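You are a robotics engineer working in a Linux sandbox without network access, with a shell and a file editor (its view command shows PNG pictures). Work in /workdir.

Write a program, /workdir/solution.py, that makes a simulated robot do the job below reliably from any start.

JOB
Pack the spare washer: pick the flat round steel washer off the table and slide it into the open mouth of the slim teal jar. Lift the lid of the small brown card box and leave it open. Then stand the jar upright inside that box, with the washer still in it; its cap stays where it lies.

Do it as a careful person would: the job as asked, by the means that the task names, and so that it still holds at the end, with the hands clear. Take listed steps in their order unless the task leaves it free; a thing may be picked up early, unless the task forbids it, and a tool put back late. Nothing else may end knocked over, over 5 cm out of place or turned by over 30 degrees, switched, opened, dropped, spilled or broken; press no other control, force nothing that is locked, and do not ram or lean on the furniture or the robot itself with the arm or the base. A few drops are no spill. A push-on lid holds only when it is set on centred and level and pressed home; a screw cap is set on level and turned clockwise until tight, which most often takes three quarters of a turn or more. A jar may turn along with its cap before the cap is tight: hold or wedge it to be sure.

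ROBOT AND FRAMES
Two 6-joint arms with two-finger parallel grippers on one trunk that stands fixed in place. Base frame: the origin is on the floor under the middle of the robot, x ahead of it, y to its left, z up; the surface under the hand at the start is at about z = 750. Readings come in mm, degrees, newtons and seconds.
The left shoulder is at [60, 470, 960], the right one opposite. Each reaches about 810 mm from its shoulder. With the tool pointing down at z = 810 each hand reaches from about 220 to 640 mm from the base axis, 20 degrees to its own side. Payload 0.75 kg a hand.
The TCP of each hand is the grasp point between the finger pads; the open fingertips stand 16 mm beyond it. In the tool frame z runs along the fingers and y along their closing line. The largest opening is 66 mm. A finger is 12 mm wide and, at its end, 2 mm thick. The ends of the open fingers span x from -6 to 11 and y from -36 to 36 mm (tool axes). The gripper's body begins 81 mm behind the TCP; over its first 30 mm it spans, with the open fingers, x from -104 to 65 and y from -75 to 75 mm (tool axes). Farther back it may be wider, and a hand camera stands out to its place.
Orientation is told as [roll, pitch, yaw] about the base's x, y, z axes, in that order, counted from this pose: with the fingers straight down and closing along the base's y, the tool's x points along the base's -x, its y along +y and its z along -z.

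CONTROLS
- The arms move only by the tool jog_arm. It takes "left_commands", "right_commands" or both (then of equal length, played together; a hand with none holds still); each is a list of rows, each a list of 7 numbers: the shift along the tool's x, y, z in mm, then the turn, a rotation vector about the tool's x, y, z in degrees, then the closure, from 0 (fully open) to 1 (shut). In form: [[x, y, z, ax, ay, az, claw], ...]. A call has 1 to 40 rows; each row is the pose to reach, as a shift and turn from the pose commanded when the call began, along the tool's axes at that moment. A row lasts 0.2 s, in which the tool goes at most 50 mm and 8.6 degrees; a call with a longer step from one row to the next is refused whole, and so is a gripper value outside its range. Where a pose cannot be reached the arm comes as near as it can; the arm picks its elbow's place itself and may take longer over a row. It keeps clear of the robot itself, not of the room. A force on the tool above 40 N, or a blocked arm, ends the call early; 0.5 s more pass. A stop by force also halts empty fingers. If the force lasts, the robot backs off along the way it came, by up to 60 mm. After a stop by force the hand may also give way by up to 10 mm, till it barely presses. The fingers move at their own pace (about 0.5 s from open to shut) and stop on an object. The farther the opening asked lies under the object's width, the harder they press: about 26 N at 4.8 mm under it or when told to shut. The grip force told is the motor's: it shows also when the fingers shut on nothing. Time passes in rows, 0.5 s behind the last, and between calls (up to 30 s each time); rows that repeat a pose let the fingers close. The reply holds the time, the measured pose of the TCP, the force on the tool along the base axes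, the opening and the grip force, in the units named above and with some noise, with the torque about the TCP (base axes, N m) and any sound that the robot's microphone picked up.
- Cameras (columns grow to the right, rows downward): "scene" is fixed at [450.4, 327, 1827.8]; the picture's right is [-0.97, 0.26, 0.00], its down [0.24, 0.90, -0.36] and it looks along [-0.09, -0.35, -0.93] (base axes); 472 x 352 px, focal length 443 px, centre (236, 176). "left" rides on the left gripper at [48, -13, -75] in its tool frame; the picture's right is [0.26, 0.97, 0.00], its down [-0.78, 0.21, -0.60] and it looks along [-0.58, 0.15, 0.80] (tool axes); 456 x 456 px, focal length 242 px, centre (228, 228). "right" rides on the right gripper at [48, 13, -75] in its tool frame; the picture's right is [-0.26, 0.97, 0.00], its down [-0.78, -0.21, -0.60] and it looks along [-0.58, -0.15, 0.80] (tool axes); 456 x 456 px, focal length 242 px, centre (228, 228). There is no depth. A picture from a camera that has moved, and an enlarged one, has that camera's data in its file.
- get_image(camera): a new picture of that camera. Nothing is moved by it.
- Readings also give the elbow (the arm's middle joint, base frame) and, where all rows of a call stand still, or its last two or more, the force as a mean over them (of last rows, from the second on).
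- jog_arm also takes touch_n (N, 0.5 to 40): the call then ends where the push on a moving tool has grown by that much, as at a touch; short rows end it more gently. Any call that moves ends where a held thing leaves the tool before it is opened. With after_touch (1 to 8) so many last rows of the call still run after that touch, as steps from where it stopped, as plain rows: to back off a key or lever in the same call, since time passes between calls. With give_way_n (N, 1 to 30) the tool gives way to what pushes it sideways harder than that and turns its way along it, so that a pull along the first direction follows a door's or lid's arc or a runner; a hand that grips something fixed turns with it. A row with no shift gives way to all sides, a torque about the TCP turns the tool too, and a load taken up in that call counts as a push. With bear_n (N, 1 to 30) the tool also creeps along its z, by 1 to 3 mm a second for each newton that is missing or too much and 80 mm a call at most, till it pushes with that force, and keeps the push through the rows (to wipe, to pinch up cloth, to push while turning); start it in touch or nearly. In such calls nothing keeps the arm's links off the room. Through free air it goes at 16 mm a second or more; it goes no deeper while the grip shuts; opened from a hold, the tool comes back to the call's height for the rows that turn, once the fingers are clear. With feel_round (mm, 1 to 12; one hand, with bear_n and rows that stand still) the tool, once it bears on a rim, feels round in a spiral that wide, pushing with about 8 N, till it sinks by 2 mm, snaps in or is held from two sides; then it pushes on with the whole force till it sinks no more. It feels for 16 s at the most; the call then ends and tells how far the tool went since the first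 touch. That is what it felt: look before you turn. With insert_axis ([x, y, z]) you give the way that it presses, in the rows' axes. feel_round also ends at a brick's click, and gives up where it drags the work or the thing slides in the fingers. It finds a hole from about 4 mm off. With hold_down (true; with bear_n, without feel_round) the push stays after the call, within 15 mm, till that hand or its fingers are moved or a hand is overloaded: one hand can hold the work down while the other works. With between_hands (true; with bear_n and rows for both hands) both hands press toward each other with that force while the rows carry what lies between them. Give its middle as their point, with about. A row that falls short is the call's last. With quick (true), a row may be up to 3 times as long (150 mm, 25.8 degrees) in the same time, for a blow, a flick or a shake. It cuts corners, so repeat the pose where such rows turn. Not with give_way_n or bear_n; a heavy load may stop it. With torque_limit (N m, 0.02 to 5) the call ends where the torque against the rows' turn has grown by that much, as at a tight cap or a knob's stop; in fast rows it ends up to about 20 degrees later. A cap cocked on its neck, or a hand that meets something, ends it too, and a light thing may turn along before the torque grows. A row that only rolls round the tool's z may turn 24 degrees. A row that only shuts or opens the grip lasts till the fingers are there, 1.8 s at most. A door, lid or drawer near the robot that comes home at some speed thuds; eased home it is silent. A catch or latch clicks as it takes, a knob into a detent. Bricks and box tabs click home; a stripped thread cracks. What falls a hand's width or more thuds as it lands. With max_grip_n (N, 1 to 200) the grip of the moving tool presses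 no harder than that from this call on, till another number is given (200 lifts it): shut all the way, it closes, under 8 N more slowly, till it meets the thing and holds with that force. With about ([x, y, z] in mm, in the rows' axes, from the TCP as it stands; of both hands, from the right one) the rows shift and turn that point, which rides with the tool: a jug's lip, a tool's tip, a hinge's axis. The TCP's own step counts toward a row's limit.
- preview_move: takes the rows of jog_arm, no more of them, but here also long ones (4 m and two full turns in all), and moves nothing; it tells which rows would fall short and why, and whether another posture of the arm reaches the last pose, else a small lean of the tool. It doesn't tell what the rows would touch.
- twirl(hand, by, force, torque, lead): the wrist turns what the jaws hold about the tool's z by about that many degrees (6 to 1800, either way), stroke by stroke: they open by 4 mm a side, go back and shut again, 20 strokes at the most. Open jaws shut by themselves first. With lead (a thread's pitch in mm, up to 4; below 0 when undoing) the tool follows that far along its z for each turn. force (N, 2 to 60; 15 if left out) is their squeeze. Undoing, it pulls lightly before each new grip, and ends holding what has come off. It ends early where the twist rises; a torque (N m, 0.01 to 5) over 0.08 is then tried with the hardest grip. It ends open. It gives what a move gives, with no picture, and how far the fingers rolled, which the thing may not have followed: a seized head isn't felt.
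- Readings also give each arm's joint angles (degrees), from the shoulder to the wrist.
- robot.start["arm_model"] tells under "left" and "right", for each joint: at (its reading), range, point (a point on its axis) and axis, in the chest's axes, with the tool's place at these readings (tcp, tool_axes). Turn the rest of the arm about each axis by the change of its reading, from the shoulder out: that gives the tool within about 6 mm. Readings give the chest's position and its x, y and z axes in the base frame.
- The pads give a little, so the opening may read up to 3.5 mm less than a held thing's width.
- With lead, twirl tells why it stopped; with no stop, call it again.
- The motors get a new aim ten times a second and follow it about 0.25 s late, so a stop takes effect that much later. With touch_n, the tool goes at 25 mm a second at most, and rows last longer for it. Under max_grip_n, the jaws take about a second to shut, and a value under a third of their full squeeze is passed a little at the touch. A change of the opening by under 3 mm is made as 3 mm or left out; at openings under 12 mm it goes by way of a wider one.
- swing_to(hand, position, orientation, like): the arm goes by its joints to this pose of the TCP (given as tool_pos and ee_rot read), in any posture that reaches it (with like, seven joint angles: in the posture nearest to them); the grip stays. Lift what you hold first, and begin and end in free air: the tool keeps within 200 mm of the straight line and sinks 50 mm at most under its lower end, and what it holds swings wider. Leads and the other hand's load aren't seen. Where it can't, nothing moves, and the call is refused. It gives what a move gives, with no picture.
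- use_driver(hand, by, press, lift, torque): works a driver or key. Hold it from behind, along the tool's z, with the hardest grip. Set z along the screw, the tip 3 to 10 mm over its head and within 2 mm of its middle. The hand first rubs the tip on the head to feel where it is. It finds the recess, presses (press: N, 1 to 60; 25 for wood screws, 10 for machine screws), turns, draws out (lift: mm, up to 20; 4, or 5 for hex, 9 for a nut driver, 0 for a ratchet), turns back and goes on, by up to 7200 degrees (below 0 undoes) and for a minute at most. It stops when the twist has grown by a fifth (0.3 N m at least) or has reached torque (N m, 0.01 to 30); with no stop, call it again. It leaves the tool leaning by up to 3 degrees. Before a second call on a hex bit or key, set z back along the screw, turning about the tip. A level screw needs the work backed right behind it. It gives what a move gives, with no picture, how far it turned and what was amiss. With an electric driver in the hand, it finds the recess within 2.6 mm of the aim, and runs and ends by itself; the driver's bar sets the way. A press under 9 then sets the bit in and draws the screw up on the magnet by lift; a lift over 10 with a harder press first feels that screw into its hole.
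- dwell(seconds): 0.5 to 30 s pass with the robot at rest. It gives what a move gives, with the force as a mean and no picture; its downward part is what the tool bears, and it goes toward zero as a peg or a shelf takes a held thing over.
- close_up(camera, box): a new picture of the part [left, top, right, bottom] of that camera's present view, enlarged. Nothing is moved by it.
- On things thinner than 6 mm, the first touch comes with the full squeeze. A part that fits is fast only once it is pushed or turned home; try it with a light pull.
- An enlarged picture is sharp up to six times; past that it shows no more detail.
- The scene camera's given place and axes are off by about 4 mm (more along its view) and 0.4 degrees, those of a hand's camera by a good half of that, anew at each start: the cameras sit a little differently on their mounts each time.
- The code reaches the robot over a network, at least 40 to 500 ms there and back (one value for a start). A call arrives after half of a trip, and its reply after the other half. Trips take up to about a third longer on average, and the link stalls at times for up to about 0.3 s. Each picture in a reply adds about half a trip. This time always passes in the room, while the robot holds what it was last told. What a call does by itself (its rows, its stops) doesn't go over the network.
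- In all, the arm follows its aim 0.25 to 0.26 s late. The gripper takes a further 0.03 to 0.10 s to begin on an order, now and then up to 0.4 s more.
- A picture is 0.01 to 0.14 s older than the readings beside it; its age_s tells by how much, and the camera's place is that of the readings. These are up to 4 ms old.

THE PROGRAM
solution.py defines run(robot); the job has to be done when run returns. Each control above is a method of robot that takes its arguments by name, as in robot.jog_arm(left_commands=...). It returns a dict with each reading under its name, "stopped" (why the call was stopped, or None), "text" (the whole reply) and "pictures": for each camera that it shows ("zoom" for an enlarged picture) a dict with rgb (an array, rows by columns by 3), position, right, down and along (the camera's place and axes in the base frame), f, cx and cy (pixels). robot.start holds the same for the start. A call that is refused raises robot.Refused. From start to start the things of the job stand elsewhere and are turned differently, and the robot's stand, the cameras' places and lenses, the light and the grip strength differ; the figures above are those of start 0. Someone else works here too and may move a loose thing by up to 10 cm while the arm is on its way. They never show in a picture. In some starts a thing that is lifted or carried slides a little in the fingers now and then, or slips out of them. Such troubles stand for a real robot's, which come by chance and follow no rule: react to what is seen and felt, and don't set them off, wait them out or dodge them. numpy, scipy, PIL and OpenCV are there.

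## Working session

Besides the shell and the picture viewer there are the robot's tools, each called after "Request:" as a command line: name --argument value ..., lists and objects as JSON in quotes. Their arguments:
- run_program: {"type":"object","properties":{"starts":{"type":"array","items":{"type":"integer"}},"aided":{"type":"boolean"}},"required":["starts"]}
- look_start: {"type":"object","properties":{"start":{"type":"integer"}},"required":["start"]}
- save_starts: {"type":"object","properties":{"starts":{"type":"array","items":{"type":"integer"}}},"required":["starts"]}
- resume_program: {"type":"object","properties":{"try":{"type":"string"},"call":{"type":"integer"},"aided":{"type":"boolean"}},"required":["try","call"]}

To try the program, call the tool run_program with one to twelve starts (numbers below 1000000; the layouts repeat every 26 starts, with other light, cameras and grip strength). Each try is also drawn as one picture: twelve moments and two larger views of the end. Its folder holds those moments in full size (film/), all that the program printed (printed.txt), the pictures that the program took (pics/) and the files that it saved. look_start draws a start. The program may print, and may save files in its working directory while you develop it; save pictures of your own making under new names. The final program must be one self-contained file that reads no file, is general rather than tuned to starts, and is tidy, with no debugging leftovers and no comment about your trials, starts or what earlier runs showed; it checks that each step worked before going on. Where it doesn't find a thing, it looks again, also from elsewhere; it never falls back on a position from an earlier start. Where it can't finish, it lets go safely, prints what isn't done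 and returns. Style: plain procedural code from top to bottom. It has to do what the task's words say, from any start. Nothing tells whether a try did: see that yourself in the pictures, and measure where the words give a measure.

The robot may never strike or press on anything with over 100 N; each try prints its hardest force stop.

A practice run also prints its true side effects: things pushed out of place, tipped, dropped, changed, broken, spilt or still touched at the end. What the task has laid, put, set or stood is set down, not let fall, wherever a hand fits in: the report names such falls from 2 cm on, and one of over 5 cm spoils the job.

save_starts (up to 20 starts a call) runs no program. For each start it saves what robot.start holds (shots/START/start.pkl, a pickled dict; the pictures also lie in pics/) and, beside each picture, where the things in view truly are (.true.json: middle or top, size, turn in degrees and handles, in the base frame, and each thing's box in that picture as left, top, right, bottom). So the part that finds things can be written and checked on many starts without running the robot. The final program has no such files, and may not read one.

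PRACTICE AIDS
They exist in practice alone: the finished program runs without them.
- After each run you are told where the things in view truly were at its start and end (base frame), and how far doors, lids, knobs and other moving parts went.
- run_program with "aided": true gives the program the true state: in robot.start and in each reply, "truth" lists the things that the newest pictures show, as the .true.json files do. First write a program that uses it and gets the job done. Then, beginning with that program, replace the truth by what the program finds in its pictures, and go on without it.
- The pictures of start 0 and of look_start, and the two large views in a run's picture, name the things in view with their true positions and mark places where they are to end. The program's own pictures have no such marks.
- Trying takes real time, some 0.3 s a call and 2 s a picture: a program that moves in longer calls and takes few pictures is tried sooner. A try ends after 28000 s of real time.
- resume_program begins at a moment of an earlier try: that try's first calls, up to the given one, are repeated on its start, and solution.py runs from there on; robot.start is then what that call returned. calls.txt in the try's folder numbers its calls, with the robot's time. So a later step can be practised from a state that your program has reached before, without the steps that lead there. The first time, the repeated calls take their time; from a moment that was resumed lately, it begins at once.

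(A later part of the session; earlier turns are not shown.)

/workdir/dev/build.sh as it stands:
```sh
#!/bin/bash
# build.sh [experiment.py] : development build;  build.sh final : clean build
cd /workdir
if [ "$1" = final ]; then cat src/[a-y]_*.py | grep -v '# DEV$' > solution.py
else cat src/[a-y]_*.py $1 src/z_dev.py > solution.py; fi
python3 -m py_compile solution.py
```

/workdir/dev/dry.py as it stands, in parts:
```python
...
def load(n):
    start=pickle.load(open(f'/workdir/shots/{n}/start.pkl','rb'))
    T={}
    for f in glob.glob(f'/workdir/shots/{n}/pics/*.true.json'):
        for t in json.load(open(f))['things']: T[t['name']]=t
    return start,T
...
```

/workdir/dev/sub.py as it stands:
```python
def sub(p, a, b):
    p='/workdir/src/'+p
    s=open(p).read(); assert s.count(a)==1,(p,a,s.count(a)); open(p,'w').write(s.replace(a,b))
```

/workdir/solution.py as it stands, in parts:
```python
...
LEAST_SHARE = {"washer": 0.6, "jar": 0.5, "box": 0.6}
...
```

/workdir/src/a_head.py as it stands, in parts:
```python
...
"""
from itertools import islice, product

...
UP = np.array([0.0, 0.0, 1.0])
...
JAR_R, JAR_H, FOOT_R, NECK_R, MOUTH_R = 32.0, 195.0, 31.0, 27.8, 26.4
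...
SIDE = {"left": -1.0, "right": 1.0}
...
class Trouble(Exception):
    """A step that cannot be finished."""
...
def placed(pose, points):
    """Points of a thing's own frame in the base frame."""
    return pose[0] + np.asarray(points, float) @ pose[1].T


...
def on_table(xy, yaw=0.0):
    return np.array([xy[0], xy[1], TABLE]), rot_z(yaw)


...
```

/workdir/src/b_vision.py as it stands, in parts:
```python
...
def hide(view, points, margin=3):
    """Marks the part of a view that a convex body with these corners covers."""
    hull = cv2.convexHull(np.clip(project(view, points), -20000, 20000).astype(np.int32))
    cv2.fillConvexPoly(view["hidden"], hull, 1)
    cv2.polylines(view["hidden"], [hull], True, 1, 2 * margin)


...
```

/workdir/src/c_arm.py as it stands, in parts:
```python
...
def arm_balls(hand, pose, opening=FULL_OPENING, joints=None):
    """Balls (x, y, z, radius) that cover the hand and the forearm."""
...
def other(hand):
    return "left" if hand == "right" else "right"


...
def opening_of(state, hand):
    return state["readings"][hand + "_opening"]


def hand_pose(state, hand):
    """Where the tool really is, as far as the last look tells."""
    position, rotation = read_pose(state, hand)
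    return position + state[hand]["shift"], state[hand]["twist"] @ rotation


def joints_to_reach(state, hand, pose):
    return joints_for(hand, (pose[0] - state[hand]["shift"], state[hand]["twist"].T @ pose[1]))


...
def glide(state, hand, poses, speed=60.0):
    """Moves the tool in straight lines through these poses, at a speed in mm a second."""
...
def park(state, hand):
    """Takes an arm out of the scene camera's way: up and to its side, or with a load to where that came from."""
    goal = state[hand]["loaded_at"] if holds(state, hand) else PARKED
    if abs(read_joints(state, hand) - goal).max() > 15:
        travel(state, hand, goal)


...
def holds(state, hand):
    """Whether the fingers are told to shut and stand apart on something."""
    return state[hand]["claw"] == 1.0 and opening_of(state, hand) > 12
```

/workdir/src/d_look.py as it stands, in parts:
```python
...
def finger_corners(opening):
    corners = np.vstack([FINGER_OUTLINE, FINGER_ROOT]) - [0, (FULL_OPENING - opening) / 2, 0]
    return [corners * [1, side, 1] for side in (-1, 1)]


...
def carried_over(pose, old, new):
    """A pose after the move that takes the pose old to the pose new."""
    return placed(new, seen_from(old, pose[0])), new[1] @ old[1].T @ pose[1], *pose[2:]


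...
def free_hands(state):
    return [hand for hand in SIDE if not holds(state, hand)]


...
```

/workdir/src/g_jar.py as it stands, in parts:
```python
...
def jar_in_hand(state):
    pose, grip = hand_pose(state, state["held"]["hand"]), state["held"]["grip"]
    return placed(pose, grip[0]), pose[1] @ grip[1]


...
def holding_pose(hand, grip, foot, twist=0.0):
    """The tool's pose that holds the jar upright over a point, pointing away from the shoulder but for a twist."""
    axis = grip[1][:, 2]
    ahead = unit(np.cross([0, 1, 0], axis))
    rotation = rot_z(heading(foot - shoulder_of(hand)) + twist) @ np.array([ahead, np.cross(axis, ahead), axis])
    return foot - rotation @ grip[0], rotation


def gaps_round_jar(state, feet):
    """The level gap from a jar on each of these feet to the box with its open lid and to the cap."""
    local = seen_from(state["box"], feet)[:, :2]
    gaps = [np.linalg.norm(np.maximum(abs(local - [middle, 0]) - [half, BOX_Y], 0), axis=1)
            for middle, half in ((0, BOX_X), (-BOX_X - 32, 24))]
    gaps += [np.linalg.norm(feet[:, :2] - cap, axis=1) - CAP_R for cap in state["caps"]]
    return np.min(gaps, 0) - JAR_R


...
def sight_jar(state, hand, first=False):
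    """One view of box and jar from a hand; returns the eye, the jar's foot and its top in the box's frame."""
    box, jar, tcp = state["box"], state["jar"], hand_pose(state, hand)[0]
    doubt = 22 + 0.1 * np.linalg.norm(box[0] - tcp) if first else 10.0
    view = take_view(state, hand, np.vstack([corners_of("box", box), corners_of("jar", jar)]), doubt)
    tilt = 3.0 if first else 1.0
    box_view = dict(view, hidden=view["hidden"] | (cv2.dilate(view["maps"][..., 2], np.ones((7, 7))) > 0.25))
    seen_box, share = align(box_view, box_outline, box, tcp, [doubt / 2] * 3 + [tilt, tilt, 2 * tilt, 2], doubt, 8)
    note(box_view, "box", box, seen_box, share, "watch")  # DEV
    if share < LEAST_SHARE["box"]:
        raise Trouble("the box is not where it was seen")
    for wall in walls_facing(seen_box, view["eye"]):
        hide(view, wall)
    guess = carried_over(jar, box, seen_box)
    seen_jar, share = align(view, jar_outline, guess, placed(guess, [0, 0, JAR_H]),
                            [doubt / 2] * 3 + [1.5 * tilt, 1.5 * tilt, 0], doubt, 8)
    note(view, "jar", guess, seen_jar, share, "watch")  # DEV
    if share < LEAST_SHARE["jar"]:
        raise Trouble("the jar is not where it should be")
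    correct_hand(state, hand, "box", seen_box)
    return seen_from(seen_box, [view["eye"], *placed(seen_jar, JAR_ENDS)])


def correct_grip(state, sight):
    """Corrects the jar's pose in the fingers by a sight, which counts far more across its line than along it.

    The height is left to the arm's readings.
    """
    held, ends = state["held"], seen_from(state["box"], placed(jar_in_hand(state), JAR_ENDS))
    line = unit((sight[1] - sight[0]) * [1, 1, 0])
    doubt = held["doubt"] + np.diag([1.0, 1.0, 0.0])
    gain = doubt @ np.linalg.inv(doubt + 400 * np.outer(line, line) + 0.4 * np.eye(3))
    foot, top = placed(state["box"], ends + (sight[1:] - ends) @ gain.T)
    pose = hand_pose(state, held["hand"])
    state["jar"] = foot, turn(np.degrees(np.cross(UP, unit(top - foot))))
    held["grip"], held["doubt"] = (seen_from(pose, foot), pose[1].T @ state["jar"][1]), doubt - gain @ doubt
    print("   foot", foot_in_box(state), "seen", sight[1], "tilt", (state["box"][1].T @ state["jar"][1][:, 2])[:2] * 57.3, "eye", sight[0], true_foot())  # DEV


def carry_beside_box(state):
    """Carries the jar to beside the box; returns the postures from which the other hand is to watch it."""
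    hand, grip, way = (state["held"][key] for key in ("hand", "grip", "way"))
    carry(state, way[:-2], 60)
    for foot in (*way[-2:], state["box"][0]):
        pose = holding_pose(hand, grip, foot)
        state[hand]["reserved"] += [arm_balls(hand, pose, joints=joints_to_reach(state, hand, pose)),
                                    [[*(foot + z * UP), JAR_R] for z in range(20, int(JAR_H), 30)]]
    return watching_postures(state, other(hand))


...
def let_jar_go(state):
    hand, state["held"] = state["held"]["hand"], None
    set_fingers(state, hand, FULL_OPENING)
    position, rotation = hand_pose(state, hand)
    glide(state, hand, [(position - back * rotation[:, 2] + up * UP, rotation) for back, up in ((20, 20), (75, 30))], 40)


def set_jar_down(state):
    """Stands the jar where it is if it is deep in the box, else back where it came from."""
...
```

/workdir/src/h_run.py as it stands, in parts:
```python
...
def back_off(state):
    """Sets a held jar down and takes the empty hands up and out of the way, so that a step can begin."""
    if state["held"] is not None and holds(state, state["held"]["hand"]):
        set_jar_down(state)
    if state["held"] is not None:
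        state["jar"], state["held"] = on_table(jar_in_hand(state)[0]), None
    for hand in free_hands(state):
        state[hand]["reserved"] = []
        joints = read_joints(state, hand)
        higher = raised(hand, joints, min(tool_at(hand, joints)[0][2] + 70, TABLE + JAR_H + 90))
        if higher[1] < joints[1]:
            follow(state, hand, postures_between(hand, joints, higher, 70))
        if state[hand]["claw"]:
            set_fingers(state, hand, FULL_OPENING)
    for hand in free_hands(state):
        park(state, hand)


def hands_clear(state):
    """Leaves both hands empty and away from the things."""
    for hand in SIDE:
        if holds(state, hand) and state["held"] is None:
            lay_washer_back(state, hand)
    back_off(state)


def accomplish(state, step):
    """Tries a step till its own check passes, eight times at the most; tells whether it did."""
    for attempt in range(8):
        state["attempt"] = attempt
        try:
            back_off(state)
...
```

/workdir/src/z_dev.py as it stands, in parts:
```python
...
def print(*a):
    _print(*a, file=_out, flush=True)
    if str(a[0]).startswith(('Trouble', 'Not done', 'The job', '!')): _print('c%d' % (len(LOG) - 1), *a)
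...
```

View /workdir/dev/m1.png

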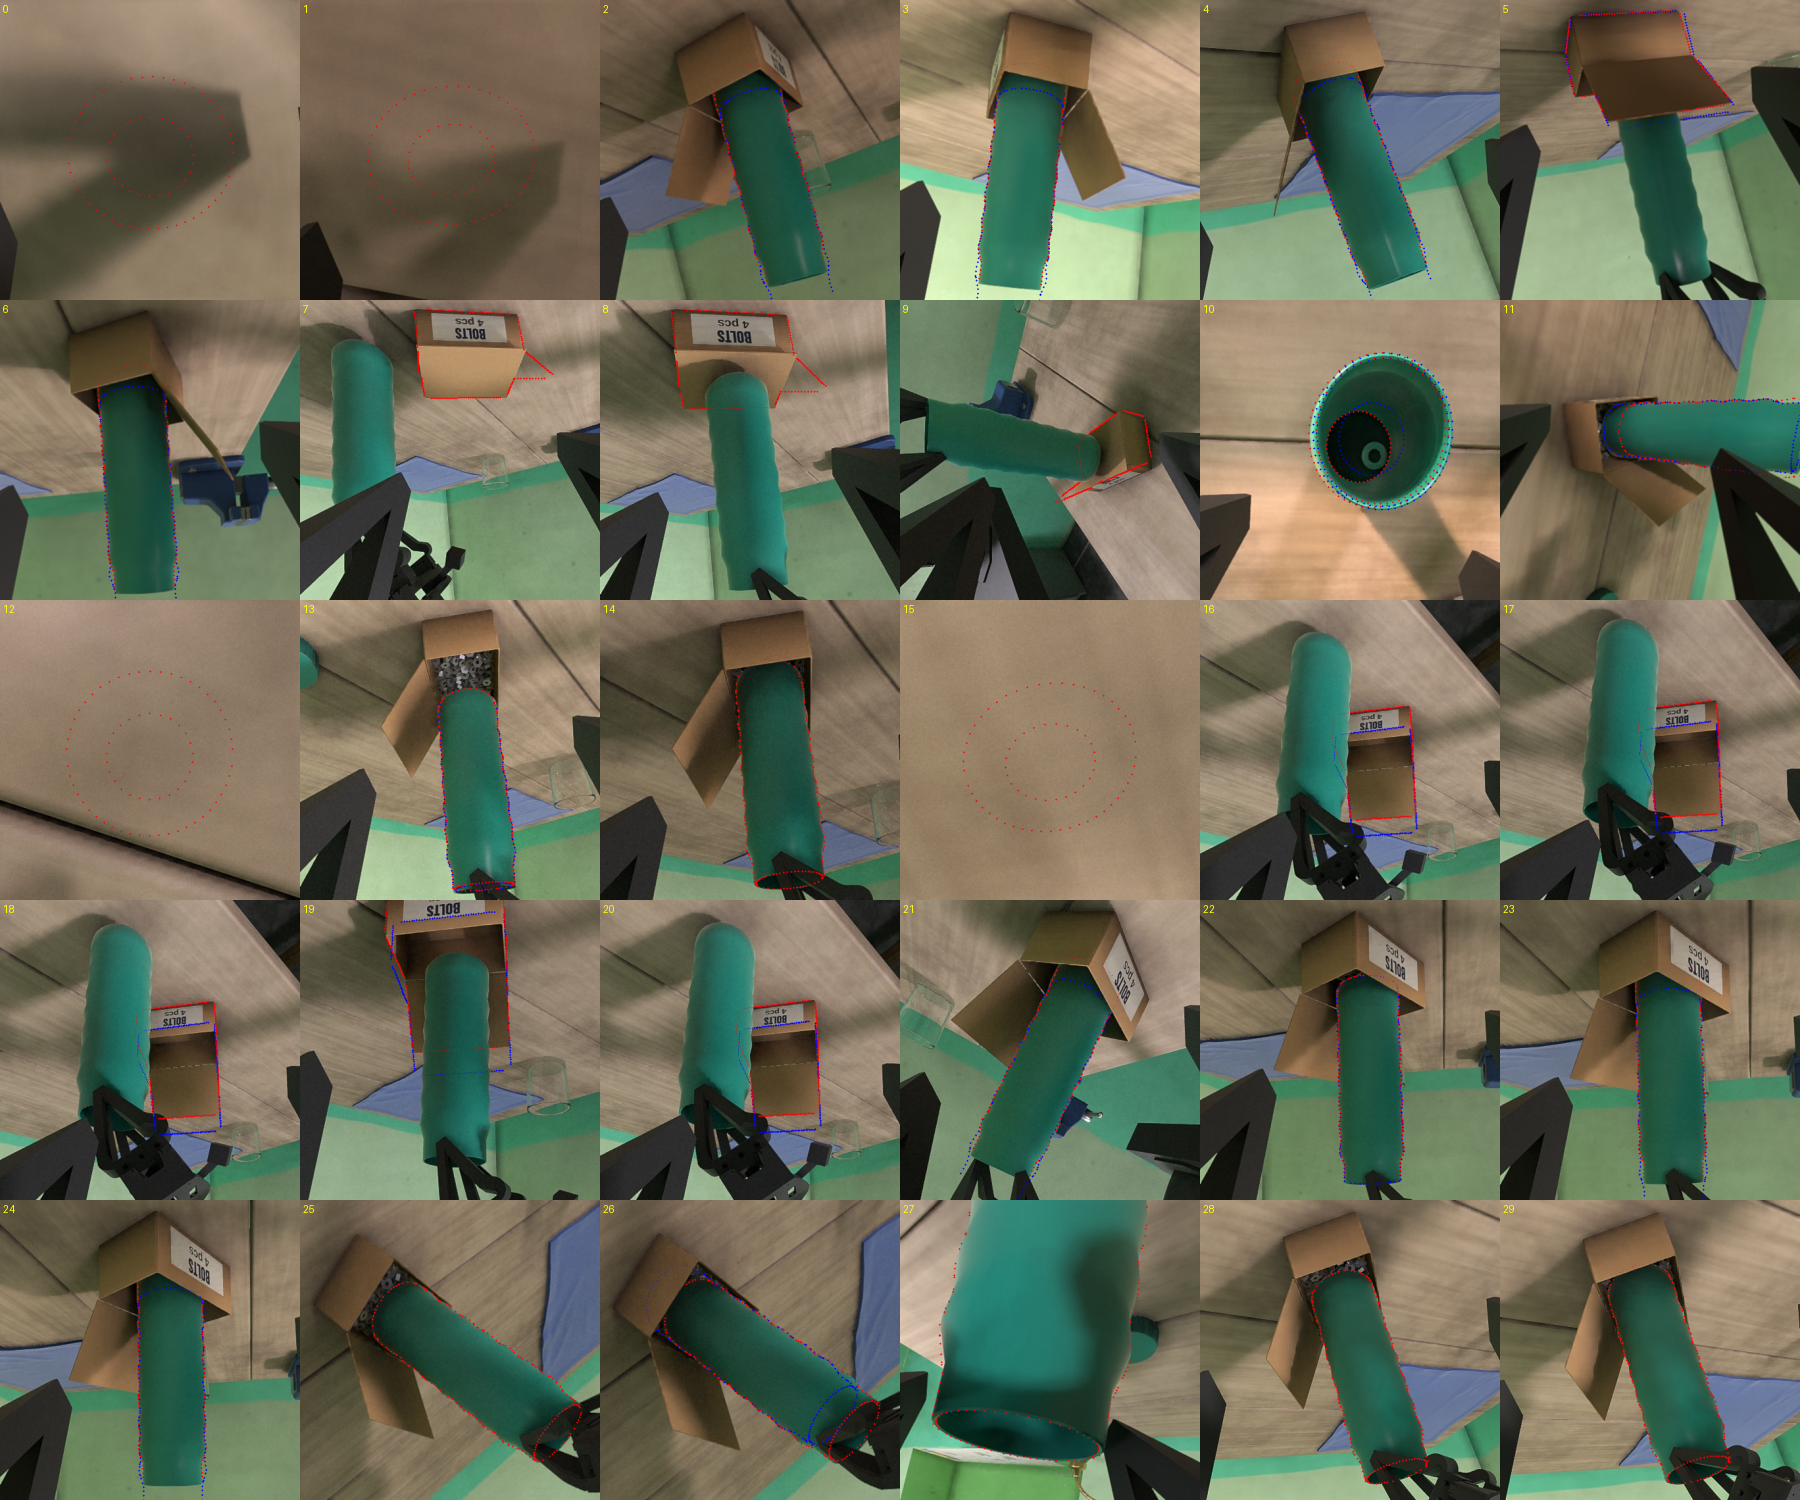

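```bash
cd /workdir/dev; python3 - <<'EOF'
from sub import sub
sub('g_jar.py','''    guess = carried_over(jar, box, seen_box)
''','''    guess, carrier = carried_over(jar, box, seen_box), carried_over(hand_pose(state, other(hand)), box, seen_box)
    for finger in finger_corners(opening_of(state, other(hand))):
        if (placed(carrier, finger.mean(0)) - guess[0]) @ ((view["eye"] - guess[0]) * [1, 1, 0]) > 0:
            hide(view, placed(carrier, finger))
''')
sub('g_jar.py','''    The height is left to the arm's readings.
    """''','''    Its height is corrected only beyond what a sight may be off by: then the jar has slid in the fingers.
    """''')
sub('g_jar.py','''    foot, top = placed(state["box"], ends + (sight[1:] - ends) @ gain.T)
''','''    slid = np.clip(sight[1][2] - ends[0][2], -15, 15)
    foot, top = placed(state["box"], ends + (sight[1:] - ends) @ gain.T + (slid - np.clip(slid, -2, 2)) * UP)
''')
sub('g_jar.py','''    for foot in (*way[-2:], state["box"][0]):
        pose = holding_pose(hand, grip, foot)
        state[hand]["reserved"] += [arm_balls(hand, pose, joints=joints_to_reach(state, hand, pose)),
                                    [[*(foot + z * UP), JAR_R] for z in range(20, int(JAR_H), 30)]]
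''','''    feet = *way[-2:], state["box"][0] + 15 * UP
    poses = [holding_pose(hand, grip, foot) for foot in feet]
    state[hand]["reserved"] = [arm_balls(hand, pose, joints=joints_to_reach(state, hand, pose))
                               for pose in poses + retreat_from(poses[-1])]
    state[hand]["reserved"] += [[[*(foot + z * UP), JAR_R] for foot in feet for z in range(20, int(JAR_H), 30)]]
''')
sub('g_jar.py','''def gaps_round_jar(''','''def retreat_from(pose):
    """Poses that take the open fingers off the jar's neck."""
    return [(pose[0] - back * pose[1][:, 2] + up * UP, pose[1]) for back, up in ((20, 20), (75, 30))]


def gaps_round_jar(''')
sub('g_jar.py','''    position, rotation = hand_pose(state, hand)
    glide(state, hand, [(position - back * rotation[:, 2] + up * UP, rotation) for back, up in ((20, 20), (75, 30))], 40)
''','''    glide(state, hand, retreat_from(hand_pose(state, hand)), 40)
''')
sub('g_jar.py','''    if share < LEAST_SHARE["box"]:
        raise Trouble("the box is not where it was seen")
    for wall''','''    if share < 0.75 - 0.02 * state["attempt"]:
        raise Trouble("the box is not where it was seen")
    for wall''')
sub('h_run.py','''    if state["held"] is not None and holds(state, state["held"]["hand"]):
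        set_jar_down(state)
    if state["held"] is not None:
        state["jar"], state["held"] = on_table(jar_in_hand(state)[0]), None
    for hand in free_hands(state):
        state[hand]["reserved"] = []
        joints''','''    for hand in SIDE:
        state[hand]["reserved"] = []
    if state["held"] is not None:
        with suppress(Trouble):
            park(state, other(state["held"]["hand"]))
        if holds(state, state["held"]["hand"]):
            set_jar_down(state)
        else:
            state["jar"], state["held"] = on_table(jar_in_hand(state)[0]), None
    for hand in free_hands(state):
        joints''')
sub('a_head.py','from itertools import','from contextlib import suppress\nfrom itertools import')
EOF
cd /workdir; dev/build.sh; cat dev/dry2.sh; bash dev/dry2.sh 2>&1 | tail -40
```

```text
cd /workdir/dev; export OMP_NUM_THREADS=1 OPENBLAS_NUM_THREADS=1; (python3 dry.py 'range(13)' $@ > d0.txt 2>&1 & python3 dry.py 'range(13,26)' $@ > d1.txt 2>&1; wait); cat d0.txt d1.txt
0   [right 0 0 0] 1.5 | [right 0 55 0] 1.36 | [left 0 48 24 0 -1] 1.08 | [left 40] 0.72 (30, 485) [(80, 485)] gap 62 145s cpu 2
1   [right 0 10 0] 1.19 | [right 0 40 0] 1.12 | [left 0 42 24 0 -1] 1.32 | [left 35] 1.38 (20, 466) [(60, 387)] gap 78 154s cpu 2
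2   [right 0 0 0] 1.37 | [right 0 50 0] 1.26 | [left 0 30 0 10 -1] 1.3 | [left 35] 1.5 (-30, 387) [(-80, 574)] gap 88 133s cpu 2
3   [right 0 0 0] 1.5 | [right 0 55 0] 1.24 | [left 0 42 0 0 -1] 1.5 | [left 35] 1.5 (10, 466) [(50, 387)] gap 73 137s cpu 2
4   [right 0 0 -60] 1.45 | [right 0 20 0] 1.5 | [left 0 24 0 40 1] 0.91 | [left 35] 1.5 (-30, 406) [(-80, 485)] gap 93 135s cpu 3
5   [right 0 0 0] 1.5 | [right 0 40 0] 1.35 | [left 0 30 0 10 -1] 1.48 | [left 35] 1.5 (-30, 406) [(-80, 574)] gap 95 135s cpu 2
6   [right 0 0 0] 1.5 | [right 0 35 0] 1.39 | [left 0 42 0 0 1] 1.5 | [left 35] 1.5 (150, 387) [(100, 485)] gap 152 126s cpu 2
7   [right 0 0 0] 1.5 | [right 0 50 0] 1.28 | [left 0 42 0 -10 1] 1.32 | [left 35] 1.5 (160, 406) [(110, 485)] gap 125 125s cpu 2
8   [right 0 0 0] 1.5 | [right 0 20 0] 1.5 | [left 0 24 0 -50 -1] 1.03 | [left 40] 1.21 (-140, 406) [(-90, 485)] gap 86 142s cpu 3
9   [right 0 0 0] 1.5 | [right 0 55 0] 1.08 | [left 0 30 0 0 1] 1.5 | [left 35] 1.5 (160, 466) [(110, 466)] gap 204 133s cpu 1
10   [right 0 0 0] 1.5 | [right 0 25 0] 1.17 | [left 0 42 0 10 1] 1.5 | [left 35] 1.5 (140, 387) [(90, 406)] gap 92 144s cpu 2
11   [right 0 0 0] 1.5 | [right 0 60 0] 1.02 | [left 0 42 0 -30 1] 1.29 | [left 35] 1.5 (-160, 387) [(-110, 387)] gap 107 134s cpu 2
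12   [right 0 0 0] 1.5 | [right 0 20 0] 1.5 | [left 0 42 0 -40 1] 1.37 | [left 40] 1.18 (-170, 387) [(140, 485)] gap 138 150s cpu 2
13   [right 0 0 0] 1.5 | [right 0 55 0] 0.98 | [left 0 42 24 0 1] 1.5 | [left 35] 1.5 (140, 406) [(90, 485)] gap 112 133s cpu 2
14   [right 40 35 0] 1.42 | [right 0 20 0] 1.5 | [left 105 42 0 0 1] 0.89 | [left 0 8 0 0 -1] 1.32 | [left 35] 1.5 (-130, 387) [(-80, 485)] gap 87 155s cpu 4
15   [right 0 0 0] 1.5 | [right 0 20 0] 1.36 | [left 0 42 0 0 -1] 1.5 | [left 35] 1.5 (-10, 485) [(60, 406)] gap 52 153s cpu 2
16   [right 0 0 0] 1.5 | [right 0 20 0] 1.5 | [left 0 42 0 0 -1] 1.5 | [left 35] 1.5 (0, 466) [(50, 387)] gap 105 138s cpu 2
17   [right 0 0 0] 1.5 | [right 0 30 0] 1.3 | [left 0 42 24 -10 1] 1.17 | [left 45] 1.36 (140, 574) [(100, 387)] gap 141 138s cpu 2
18   [right 0 0 0] 1.5 | [right 0 35 0] 1.45 | [left 0 42 24 0 1] 1.5 | [left 45] 1.06 (140, 485) [(90, 485)] gap 155 140s cpu 2
19   [right 0 0 0] 1.5 | [right 0 20 0] 1.5 | [left 0 24 0 30 -1] 1.17 | [right 35] 1.5 (-30, 485) [(-80, 338)] gap 76 136s cpu 3
20   [right 0 15 0] 1.34 | [right 0 45 0] 1.29 | [left 0 42 24 10 1] 1.44 | [left 40] 1.31 (140, 338) [(90, 406)] gap 93 147s cpu 2
21   [right 0 0 0] 1.5 | [right 0 20 0] 1.5 | [left 0 42 0 -10 1] 1.5 | [left 35] 1.5 (150, 338) [(100, 485)] gap 52 132s cpu 2
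22   [right 0 0 0] 1.5 | [right 0 20 0] 1.5 | [left 0 24 0 20 -1] 1.5 | [left 35] 1.5 (50, 485) [(90, 338)] gap 76 138s cpu 3
23   [right 0 0 0] 1.5 | [right 0 30 0] 1.44 | [left 0 42 0 30 -1] 1.5 | [left 35] 1.5 (0, 485) [(60, 406)] gap 65 148s cpu 2
24   [right 0 0 0] 1.15 | [right 0 30 0] 1.29 | [left 0 48 0 10 1] 1.36 | [left 35] 1.5 (120, 406) [(80, 485)] gap 109 147s cpu 2
25   [right 0 0 0] 1.5 | [right 0 45 0] 1.37 | [left 0 42 0 0 -1] 1.5 | [left 35] 1.5 (30, 485) [(80, 485)] gap 77 127s cpu 2
```

Request:
run_program --starts '[55,65,67,73,74,75,76,77,78,79,80,82]' --aided true

```text
start 55: the program ran to its end; ended at 201 s after 121 calls; force stops 0; side effects: none; picture: runs/031_start55/film.png
truly, at the start (base frame, mm): washer middle [310.0, -155.0, 751.0], turned 127.0 degrees; teal jar top [394.0, 164.0, 754.0], turned -78.0 degrees; bolt box lid middle [564.0, 327.0, 801.0], turned to -0.0 degrees (shut 0.0, open 130.0); teal ribbed jar middle [394.0, 164.0, 847.0], turned -78.0 degrees; spares box top [568.0, 328.0, 754.0], turned -70.0 degrees; bolt box middle [568.0, 328.0, 775.0], turned -70.0 degrees
truly, at the end (base frame, mm): teal jar top [570.0, 326.0, 776.0], turned -51.0 degrees; bolt box lid middle [622.0, 348.0, 835.0], turned to 119.2 degrees (shut 0.0, open 130.0); teal ribbed jar middle [571.0, 328.0, 870.0], turned -51.0 degrees
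truly, parts that move: bolt box lid turns from 0 (shut) to 130 (open) degrees: -0 at the start, -0 to 119.2 on the way, 119.2 at the end
c121 The job is done.

start 65: the program ran to its end; ended at 258 s after 125 calls; force stops 0; side effects: none; picture: runs/031_start65/film.png
truly, at the start (base frame, mm): washer middle [422.0, -133.0, 751.0], turned -157.0 degrees; teal jar top [431.0, 158.0, 754.0], turned 131.0 degrees; bolt box lid middle [603.0, 178.0, 801.0], turned to -0.0 degrees (shut 0.0, open 130.0); teal ribbed jar middle [431.0, 158.0, 847.0], turned 131.0 degrees; spares box top [605.0, 175.0, 754.0], turned -155.0 degrees
truly, at the end (base frame, mm): teal jar top [605.0, 174.0, 777.0], turned 142.0 degrees; bolt box lid middle [629.0, 124.0, 835.0], turned to 118.5 degrees (shut 0.0, open 130.0); teal ribbed jar middle [606.0, 171.0, 870.0], turned 142.0 degrees; spares box top [605.0, 174.0, 754.0], turned -155.0 degrees; vice jaw middle [340.0, 680.0, 820.0], slid to 0.0 (shut 0.0, open 80.0); vice screw bar middle [265.0, 680.0, 796.0], turned to 0.0 degrees (shut 0.0, open 200.0)
truly, parts that move: bolt box lid turns from 0 (shut) to 130 (open) degrees: -0 at the start, -0 to 118.5 on the way, 118.5 at the end; vice jaw slides from 0 (shut) to 80 (open) mm: 0 at the start, 0 to 0 on the way, 0 at the end; vice screw bar turns from 0 (shut) to 200 (open) degrees: 0 at the start, 0 to 0 on the way, 0 at the end
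c93 ! caught [-1.6  1.1 47.7] true centre [ -3.2   2.6 145. ] foot [-1.4  1.7 51. ] z [797.0, 993.0] tilt 1 lid 118.0
c125 The job is done.

start 67: the program ran to its end; ended at 200 s after 110 calls; force stops 0; side effects: none; picture: runs/031_start67/film.png
truly, at the start (base frame, mm): washer middle [502.0, -281.0, 751.0], turned -131.0 degrees; teal jar top [396.0, -4.0, 754.0], turned -44.0 degrees; bolt box lid middle [485.0, 220.0, 801.0], turned to -0.0 degrees (shut 0.0, open 130.0); teal ribbed jar middle [396.0, -4.0, 847.0], turned -44.0 degrees; spares box top [488.0, 223.0, 754.0], turned -39.0 degrees; bolt box middle [488.0, 223.0, 775.0], turned -39.0 degrees
truly, at the end (base frame, mm): washer middle [475.0, 232.0, 777.0], turned -89.0 degrees; teal jar top [486.0, 226.0, 776.0], turned -23.0 degrees; bolt box lid middle [525.0, 269.0, 834.0], turned to 122.7 degrees (shut 0.0, open 130.0); teal ribbed jar middle [484.0, 225.0, 870.0], turned -23.0 degrees; spares box top [488.0, 225.0, 754.0], turned -40.0 degrees; vice jaw middle [340.0, 680.0, 820.0], slid to 0.0 (shut 0.0, open 80.0); vice screw bar middle [265.0, 680.0, 796.0], turned to 0.0 degrees (shut 0.0, open 200.0)
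truly, parts that move: bolt box lid turns from 0 (shut) to 130 (open) degrees: -0 at the start, -0 to 122.7 on the way, 122.7 at the end; vice jaw slides from 0 (shut) to 80 (open) mm: 0 at the start, 0 to 0 on the way, 0 at the end; vice screw bar turns from 0 (shut) to 200 (open) degrees: 0 at the start, 0 to 0 on the way, 0 at the end
c24 ! stopped: stopped in row 20 (right hand): the held thing left the tool; the commanded pose is now th
c24 Trouble: the right arm was stopped on its way
c110 The job is done.

start 73: the program ran to its end; ended at 252 s after 136 calls; force stops 0; side effects: none; picture: runs/031_start73/film.png
truly, at the start (base frame, mm): washer middle [366.0, -150.0, 751.0], turned 121.0 degrees; bolt box lid middle [452.0, 31.0, 801.0], turned to -0.0 degrees (shut 0.0, open 130.0); teal ribbed jar middle [271.0, 8.0, 847.0], turned -127.0 degrees; spares box top [452.0, 27.0, 754.0], turned 174.0 degrees; bolt box middle [452.0, 27.0, 775.0], turned 174.0 degrees
truly, at the end (base frame, mm): washer middle [448.0, 40.0, 778.0], turned 23.0 degrees; teal jar top [454.0, 25.0, 776.0], turned -110.0 degrees; bolt box lid middle [446.0, -32.0, 833.0], turned to 124.0 degrees (shut 0.0, open 130.0); teal ribbed jar middle [453.0, 24.0, 870.0], turned -110.0 degrees; spares box top [452.0, 26.0, 754.0], turned 174.0 degrees; tumbler middle [500.0, 552.0, 796.0], turned -90.0 degrees
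truly, parts that move: bolt box lid turns from 0 (shut) to 130 (open) degrees: -0 at the start, -0 to 124 on the way, 124 at the end
c24 ! stopped: stopped in row 12 (right hand): the held thing left the tool; the commanded pose is now th
c24 Trouble: the washer slipped out of the fingers
c49 ! stopped: stopped in row 11 (right hand): the held thing left the tool; the commanded pose is now th
c49 Trouble: the washer slipped out of the fingers
c136 The job is done.

start 74: the program ran to its end; ended at 439 s after 192 calls; force stops 0; side effects: none; picture: runs/031_start74/film.png
truly, at the start (base frame, mm): washer middle [423.0, -203.0, 751.0], turned 146.0 degrees; teal jar top [258.0, -54.0, 754.0], turned 26.0 degrees; bolt box lid middle [417.0, 26.0, 801.0], turned to -0.0 degrees (shut 0.0, open 130.0); teal ribbed jar middle [258.0, -54.0, 847.0], turned 26.0 degrees; spares box top [421.0, 26.0, 754.0], turned -89.0 degrees; bolt box middle [421.0, 26.0, 775.0], turned -89.0 degrees
truly, at the end (base frame, mm): washer middle [425.0, 19.0, 777.0], turned -160.0 degrees; teal jar top [425.0, 17.0, 776.0], turned 54.0 degrees; bolt box lid middle [482.0, 27.0, 834.0], turned to 120.9 degrees (shut 0.0, open 130.0); teal ribbed jar middle [425.0, 17.0, 870.0], turned 54.0 degrees; spares box top [425.0, 26.0, 754.0], turned -88.0 degrees; tumbler middle [500.0, 503.0, 796.0], turned -90.0 degrees
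truly, parts that move: bolt box lid turns from 0 (shut) to 130 (open) degrees: -0 at the start, -0 to 120.9 on the way, 120.9 at the end
c91 Trouble: the box is not where it was seen
c130 Trouble: the right arm has no clear way
c192 The job is done.

start 75: the program ran to its end; ended at 225 s after 113 calls; force stops 0; side effects: none; picture: runs/031_start75/film.png
truly, at the start (base frame, mm): washer middle [519.0, -227.0, 751.0], turned 90.0 degrees; teal jar top [450.0, 0.0, 754.0], turned 55.0 degrees; bolt box lid middle [490.0, 193.0, 801.0], turned to -0.0 degrees (shut 0.0, open 130.0); teal ribbed jar middle [450.0, 0.0, 847.0], turned 55.0 degrees; spares box top [493.0, 196.0, 754.0], turned -40.0 degrees; bolt box middle [493.0, 196.0, 775.0], turned -40.0 degrees
truly, at the end (base frame, mm): washer middle [494.0, 193.0, 777.0], turned 130.0 degrees; teal jar top [495.0, 195.0, 776.0], turned 72.0 degrees; bolt box lid middle [531.0, 242.0, 833.0], turned to 123.7 degrees (shut 0.0, open 130.0); teal ribbed jar middle [496.0, 195.0, 870.0], turned 72.0 degrees; spares box top [494.0, 197.0, 754.0], turned -40.0 degrees; vice jaw middle [340.0, 680.0, 820.0], slid to 0.0 (shut 0.0, open 80.0)
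truly, parts that move: bolt box lid turns from 0 (shut) to 130 (open) degrees: -0 at the start, -0 to 123.7 on the way, 123.7 at the end; vice jaw slides from 0 (shut) to 80 (open) mm: 0 at the start, 0 to 0 on the way, 0 at the end
c113 The job is done.

start 76: the program ran to its end; ended at 237 s after 123 calls; force stops 0; side effects: none; picture: runs/031_start76/film.png
truly, at the start (base frame, mm): washer middle [575.0, -256.0, 751.0], turned 136.0 degrees; bolt box lid middle [625.0, 259.0, 801.0], turned to -0.0 degrees (shut 0.0, open 130.0); teal ribbed jar middle [387.0, 57.0, 847.0], turned -55.0 degrees
truly, at the end (base frame, mm): teal jar top [629.0, 256.0, 776.0], turned -24.0 degrees; bolt box lid middle [677.0, 225.0, 834.0], turned to 120.8 degrees (shut 0.0, open 130.0); teal ribbed jar middle [630.0, 255.0, 870.0], turned -24.0 degrees; spares box top [629.0, 257.0, 754.0], turned -123.0 degrees
truly, parts that move: bolt box lid turns from 0 (shut) to 130 (open) degrees: -0 at the start, -0 to 120.8 on the way, 120.8 at the end
c123 The job is done.

start 77: the program ran to its end; ended at 204 s after 125 calls; force stops 0; side effects: none; picture: runs/031_start77/film.png
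truly, at the start (base frame, mm): washer middle [497.0, -258.0, 751.0], turned 134.0 degrees; bolt box lid middle [451.0, 238.0, 801.0], turned to -0.0 degrees (shut 0.0, open 130.0); teal ribbed jar middle [454.0, 78.0, 847.0], turned 16.0 degrees; spares box top [455.0, 239.0, 754.0], turned -77.0 degrees; bolt box middle [455.0, 239.0, 775.0], turned -77.0 degrees
truly, at the end (base frame, mm): teal jar top [456.0, 239.0, 776.0], turned 27.0 degrees; bolt box lid middle [513.0, 252.0, 833.0], turned to 123.6 degrees (shut 0.0, open 130.0); teal ribbed jar middle [457.0, 240.0, 870.0], turned 27.0 degrees; spares box top [456.0, 239.0, 754.0], turned -77.0 degrees; vice jaw middle [290.0, 730.0, 820.0], slid to 0.0 (shut 0.0, open 80.0)
truly, parts that move: bolt box lid turns from 0 (shut) to 130 (open) degrees: -0 at the start, -0 to 123.6 on the way, 123.6 at the end; vice jaw slides from 0 (shut) to 80 (open) mm: 0 at the start, 0 to 0 on the way, 0 at the end
c125 The job is done.

start 78: the program ran to its end; ended at 373 s after 323 calls; force stops 0; side effects: fixing on the floor; picture: runs/031_start78/film.png
truly, at the start (base frame, mm): washer middle [277.0, -200.0, 751.0], turned -108.0 degrees; bolt box lid middle [658.0, 157.0, 801.0], turned to -0.0 degrees (shut 0.0, open 130.0); teal ribbed jar middle [357.0, 175.0, 847.0], turned 87.0 degrees; spares box top [662.0, 156.0, 754.0], turned -98.0 degrees
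truly, at the end (base frame, mm): bolt box lid middle [658.0, 157.0, 801.0], turned to -0.0 degrees (shut 0.0, open 130.0); teal ribbed jar middle [357.0, 175.0, 848.0], turned 87.0 degrees; spares box top [662.0, 156.0, 754.0], turned -98.0 degrees
truly, parts that move: bolt box lid turns from 0 (shut) to 130 (open) degrees: -0 at the start, -0 to -0 on the way, -0 at the end
c24 ! stopped: stopped in row 15 (right hand): the held thing left the tool; the commanded pose is now th
c24 Trouble: the right arm was stopped on its way
c45 ! stopped: stopped in row 20 (right hand): the held thing left the tool; the commanded pose is now th
c45 Trouble: the right arm was stopped on its way
c93 Trouble: the washer is nowhere to be seen
c139 Trouble: the washer is nowhere to be seen
c185 Trouble: the washer is nowhere to be seen
c230 Trouble: the washer is nowhere to be seen
c275 Trouble: the washer is nowhere to be seen
c323 Trouble: the washer is nowhere to be seen
c323 Not done: putting the washer into the jar; opening the box's lid; standing the jar in the box

start 79: the program ran to its end; ended at 217 s after 121 calls; force stops 0; side effects: none; picture: runs/031_start79/film.png
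truly, at the start (base frame, mm): washer middle [555.0, -142.0, 751.0], turned 112.0 degrees; bolt box lid middle [651.0, 269.0, 801.0], turned to -0.0 degrees (shut 0.0, open 130.0); teal ribbed jar middle [450.0, 74.0, 847.0], turned -41.0 degrees
truly, at the end (base frame, mm): washer middle [659.0, 295.0, 788.0], turned 173.0 degrees; teal jar top [657.0, 270.0, 776.0], turned -16.0 degrees; bolt box lid middle [714.0, 270.0, 833.0], turned to 123.6 degrees (shut 0.0, open 130.0); teal ribbed jar middle [656.0, 271.0, 870.0], turned -16.0 degrees; vice jaw middle [390.0, 630.0, 820.0], slid to 0.0 (shut 0.0, open 80.0); vice screw bar middle [315.0, 630.0, 796.0], turned to 0.0 degrees (shut 0.0, open 200.0)
truly, parts that move: bolt box lid turns from 0 (shut) to 130 (open) degrees: -0 at the start, -0 to 123.6 on the way, 123.6 at the end; vice jaw slides from 0 (shut) to 80 (open) mm: 0 at the start, 0 to 0 on the way, 0 at the end; vice screw bar turns from 0 (shut) to 200 (open) degrees: 0 at the start, 0 to 0 on the way, 0 at the end
c14 Trouble: the washer is not where it was seen
c121 The job is done.

start 80: the program ran to its end; ended at 273 s after 127 calls; force stops 0; side effects: none; picture: runs/031_start80/film.png
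truly, at the start (base frame, mm): washer middle [400.0, -43.0, 751.0], turned -11.0 degrees; bolt box lid middle [529.0, 310.0, 801.0], turned to -0.0 degrees (shut 0.0, open 130.0); teal ribbed jar middle [377.0, 153.0, 847.0], turned -127.0 degrees; bolt box middle [528.0, 314.0, 775.0], turned 21.0 degrees
truly, at the end (base frame, mm): teal jar top [524.0, 316.0, 776.0], turned -100.0 degrees; bolt box lid middle [505.0, 371.0, 834.0], turned to 121.0 degrees (shut 0.0, open 130.0); teal ribbed jar middle [525.0, 317.0, 870.0], turned -100.0 degrees; vice jaw middle [240.0, 730.0, 820.0], slid to 0.0 (shut 0.0, open 80.0)
truly, parts that move: bolt box lid turns from 0 (shut) to 130 (open) degrees: -0 at the start, -0 to 121 on the way, 121 at the end; vice jaw slides from 0 (shut) to 80 (open) mm: 0 at the start, 0 to 0 on the way, 0 at the end; vice screw bar turns from 0 (shut) to 200 (open) degrees: 0 at the start, 0 to 0 on the way, 0 at the end
c14 Trouble: the washer is not where it was seen
c127 The job is done.

start 82: the program ran to its end; ended at 254 s after 137 calls; force stops 0; side effects: none; picture: runs/031_start82/film.png
truly, at the start (base frame, mm): washer middle [431.0, -151.0, 751.0], turned -139.0 degrees; teal jar top [338.0, -63.0, 754.0], turned -93.0 degrees; bolt box lid middle [476.0, 162.0, 801.0], turned to -0.0 degrees (shut 0.0, open 130.0); teal ribbed jar middle [338.0, -63.0, 847.0], turned -93.0 degrees; bolt box middle [474.0, 165.0, 775.0], turned 36.0 degrees
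truly, at the end (base frame, mm): washer middle [472.0, 160.0, 778.0], turned -28.0 degrees; teal jar top [470.0, 162.0, 776.0], turned -64.0 degrees; bolt box lid middle [439.0, 214.0, 833.0], turned to 124.2 degrees (shut 0.0, open 130.0); teal ribbed jar middle [469.0, 160.0, 870.0], turned -64.0 degrees; spares box top [473.0, 166.0, 754.0], turned 36.0 degrees; vice jaw middle [290.0, 730.0, 820.0], slid to 0.0 (shut 0.0, open 80.0)
truly, parts that move: bolt box lid turns from 0 (shut) to 130 (open) degrees: -0 at the start, -0 to 124.2 on the way, 124.2 at the end; vice jaw slides from 0 (shut) to 80 (open) mm: 0 at the start, 0 to 0 on the way, 0 at the end
c86 ! stopped: stopped in row 16 (left hand): the held thing left the tool; the commanded pose is now the
c86 Trouble: the jar slipped out of the fingers
c137 The job is done.
```

```bash
cd /workdir; python3 - <<'EOF'
import pickle,numpy as np,glob
np.set_printoptions(precision=1,suppress=True)
for f in sorted(glob.glob('runs/0[23]*/log.pkl')):
    D=pickle.load(open(f,'rb')); L=D['log']
    for i,(n,kw,r) in enumerate(L):
        if n=='jog_arm' and 'left the tool' in (r['stopped'] or ''):
            h='right' if 'right_commands' in kw else 'left'
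            j=max(k for k in range(i) if L[k][0]=='jog_arm' and h+'_commands' in L[k][1] and L[k][1][h+'_commands'][-1][6]<1)
            g=next(k for k in range(j+1,i+1) if L[k][0]=='jog_arm')
            print(f[5:16],i,h,'w',L[g][2][h+'_opening'],'grip at',L[g][2][h+'_tool_pos'],'lost at',r[h+'_tool_pos'],r[h+'_ee_rot'],'dt %.1f'%(r['time_s']-L[g][2]['time_s']),r['stopped'][11:17],len(kw[h+'_commands']))
EOF
cat runs/031_start78/printed.txt | head -5; grep -v "settle\|error" runs/031_start78/dev.txt | cut -c1-220 | head -50
```

```text
022_start65 73 left w 55.0 grip at [427.5, 160.7, 952.5] lost at [427.9, 160.8, 974.8] [-5.8, -36.8, -29.8] dt 3.7 row 12 27
022_start67 22 right w 22.8 grip at [506.6, -280.3, 766.3] lost at [495.2, -156.4, 953.1] [2.0, -15.7, 35.1] dt 6.6 row 12 20
023_start52 48 left w 54.1 grip at [354.8, 178.9, 950.3] lost at [443.8, 184.4, 972.9] [-6.3, -39.3, -29.4] dt 6.6 row 28 39
030_start58 25 right w 22.4 grip at [320.1, -214.8, 765.6] lost at [339.6, -200.3, 874.7] [-0.7, -9.3, 44.5] dt 4.7 row 4  19
030_start58 46 right w 22.4 grip at [329.5, -203.0, 765.9] lost at [388.6, -17.6, 976.9] [-0.1, -24.9, 54.1] dt 6.8 row 15 19
030_start58 78 right w 22.1 grip at [395.1, -36.5, 763.7] lost at [404.4, -20.2, 1024.0] [-1.8, -50.9, 54.0] dt 6.1 row 11 17
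030_start58 103 right w 22.1 grip at [396.3, -0.5, 770.0] lost at [430.3, -304.0, 1102.9] [14.2, -25.8, 35.8] dt 9.5 row 28 40
030_start58 191 left w 54.4 grip at [379.9, 79.1, 944.4] lost at [538.3, 244.2, 1004.4] [3.1, -32.2, -26.6] dt 23.1 row 3  3
031_start67 24 right w 22.8 grip at [503.6, -276.9, 766.4] lost at [391.9, -7.7, 1018.1] [2.2, -20.0, 53.1] dt 8.3 row 20 20
031_start73 24 right w 22.4 grip at [363.3, -137.7, 764.9] lost at [367.9, -143.5, 795.5] [-2.9, -0.5, 46.3] dt 3.8 row 12 12
031_start73 49 right w 22.8 grip at [365.9, -141.1, 765.1] lost at [266.4, 12.2, 956.6] [-3.0, -21.1, 66.8] dt 15.2 row 11 11
031_start78 24 right w 22.3 grip at [277.9, -196.6, 766.0] lost at [355.4, -3.6, 962.0] [-0.8, -35.1, 58.2] dt 6.8 row 15 24
031_start78 45 right w 22.6 grip at [372.0, -1.0, 765.2] lost at [353.9, 161.6, 1035.3] [-0.6, -56.2, 65.1] dt 8.0 row 20 21
031_start82 86 left w 54.3 grip at [333.2, -66.5, 949.0] lost at [386.0, -13.2, 978.8] [1.6, -36.7, -58.8] dt 4.3 row 16 21
c24 ! stopped: stopped in row 15 (right hand): the held thing left the tool; the commanded pose is now th
c24 Trouble: the right arm was stopped on its way
c45 ! stopped: stopped in row 20 (right hand): the held thing left the tool; the commanded pose is now th
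c45 Trouble: the right arm was stopped on its way
c93 Trouble: the washer is nowhere to be seen
 0 c5 search scene jar 0.89 [-1.5  0.4 -0.9] [0.4 0.2 0.1]
caps [array([598., -64.])]
 1 c8 search scene box 0.94 [ 4.  15.5  0.4] [-0.1  0.1 -8.1] -0.0
 2 c10 search scene washer 1.0 [-0.8  1.5 -0.1] [ 0. -0. -0.]
chosen ['right', 0, 0, 0] 1.5
 3 c12 fix right washer 1.0 [-2.3  5.8 -2.3] [-0.7 -0.3 -0. ]
 4 c14 fix right washer 1.0 [-0.7 -1.7  1.2] [-0.1 -0.5 -0. ]
 5 c18 fix right washer 1.0 [ 0.5 -0.6  0.8] [0.2 0.1 0. ]
 6 c21 fix right washer 1.0 [ 0.4 -0.1 -0.2] [ 0.2 -0.1  0. ]
washer miss [0.4 0.2 0.2] [-6.1, -5.5, 12.7]
shut on washer 22.3
chosen ['right', 0, 55, 0] 1.38
! stopped: stopped in row 15 (right hand): the held thing left the tool; the commanded pose is now th
  call 24 heard: thud
Trouble: the right arm was stopped on its way
 7 c29 search scene jar 0.88 [-5.2  4.  -0.8] [ 0.4  0.2 -0.1]
caps [array([598., -64.])]
 8 c32 search scene washer 1.0 [ 1.8 -0.5 -0. ] [-0.  0.  0.]
chosen ['right', 0, 0, 0] 1.16
 9 c34 fix right washer 1.0 [-0.   3.5 -0.4] [-0.2  0.2 -0. ]
10 c36 fix right washer 1.0 [-0.  -0.8  0.3] [ 0.1 -0.1  0. ]
11 c39 fix right washer 1.0 [ 0.4 -0.5  0.3] [0.3 0.2 0. ]
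12 c42 fix right washer 1.0 [ 0.3 -0.1  0. ] [0.2 0.1 0. ]
washer miss [ 0.1 -0.6 -0.7] [-4.9, -5.9, 5.3]
shut on washer 22.6
chosen ['right', 0, 55, 0] 1.36
! stopped: stopped in row 20 (right hand): the held thing left the tool; the commanded pose is now th
  call 45 heard: thud
Trouble: the right arm was stopped on its way
  call 46 heard: thud, thud
  call 47 heard: thud
13 c49 search scene jar 0.88 [-5.2 -0.1 -0.8] [0.3 0.2 0. ]
caps [array([598., -64.])]
14 c62 fix left jar 1.0 [-9.1 -1.1  3.3] [-1.3  0.7 -0. ]
15 c64 fix left jar 0.99 [ 0.  -0.2 -0.2] [-0.1  0.  -0. ]
16 c65 inside jar 0 [0. 0. 0.] [0. 0. 0.]
washer on floor 0.0
Trouble: the washer is nowhere to be seen
17 c95 search scene jar 0.86 [-5.2  3.8 -0.8] [ 0.3  0.2 -0. ]
caps [array([598., -64.])]
18 c108 fix left jar 0.98 [-0.4  0.1  0. ] [-0.   0.1 -0. ]
19 c110 fix left jar 0.99 [-0.3 -0.3  0.3] [-0.  0.  0.]
20 c111 inside jar 0 [0. 0. 0.] [0. 0. 0.]
washer on floor 0.0
Trouble: the washer is nowhere to be seen
21 c141 search scene jar 0.88 [-5.4  0.3 -0.9] [ 0.4  0.2 -0.2]
caps [array([598., -64.])]
22 c154 fix left jar 0.99 [ 0.6 -0.2  0.1] [ 0. -0.  0.]
23 c155 fix left jar 0.99 [0.1 0.5 0.4] [-0. -0. -0.]
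24 c156 inside jar 0 [0. 0. 0.] [0. 0. 0.]
```

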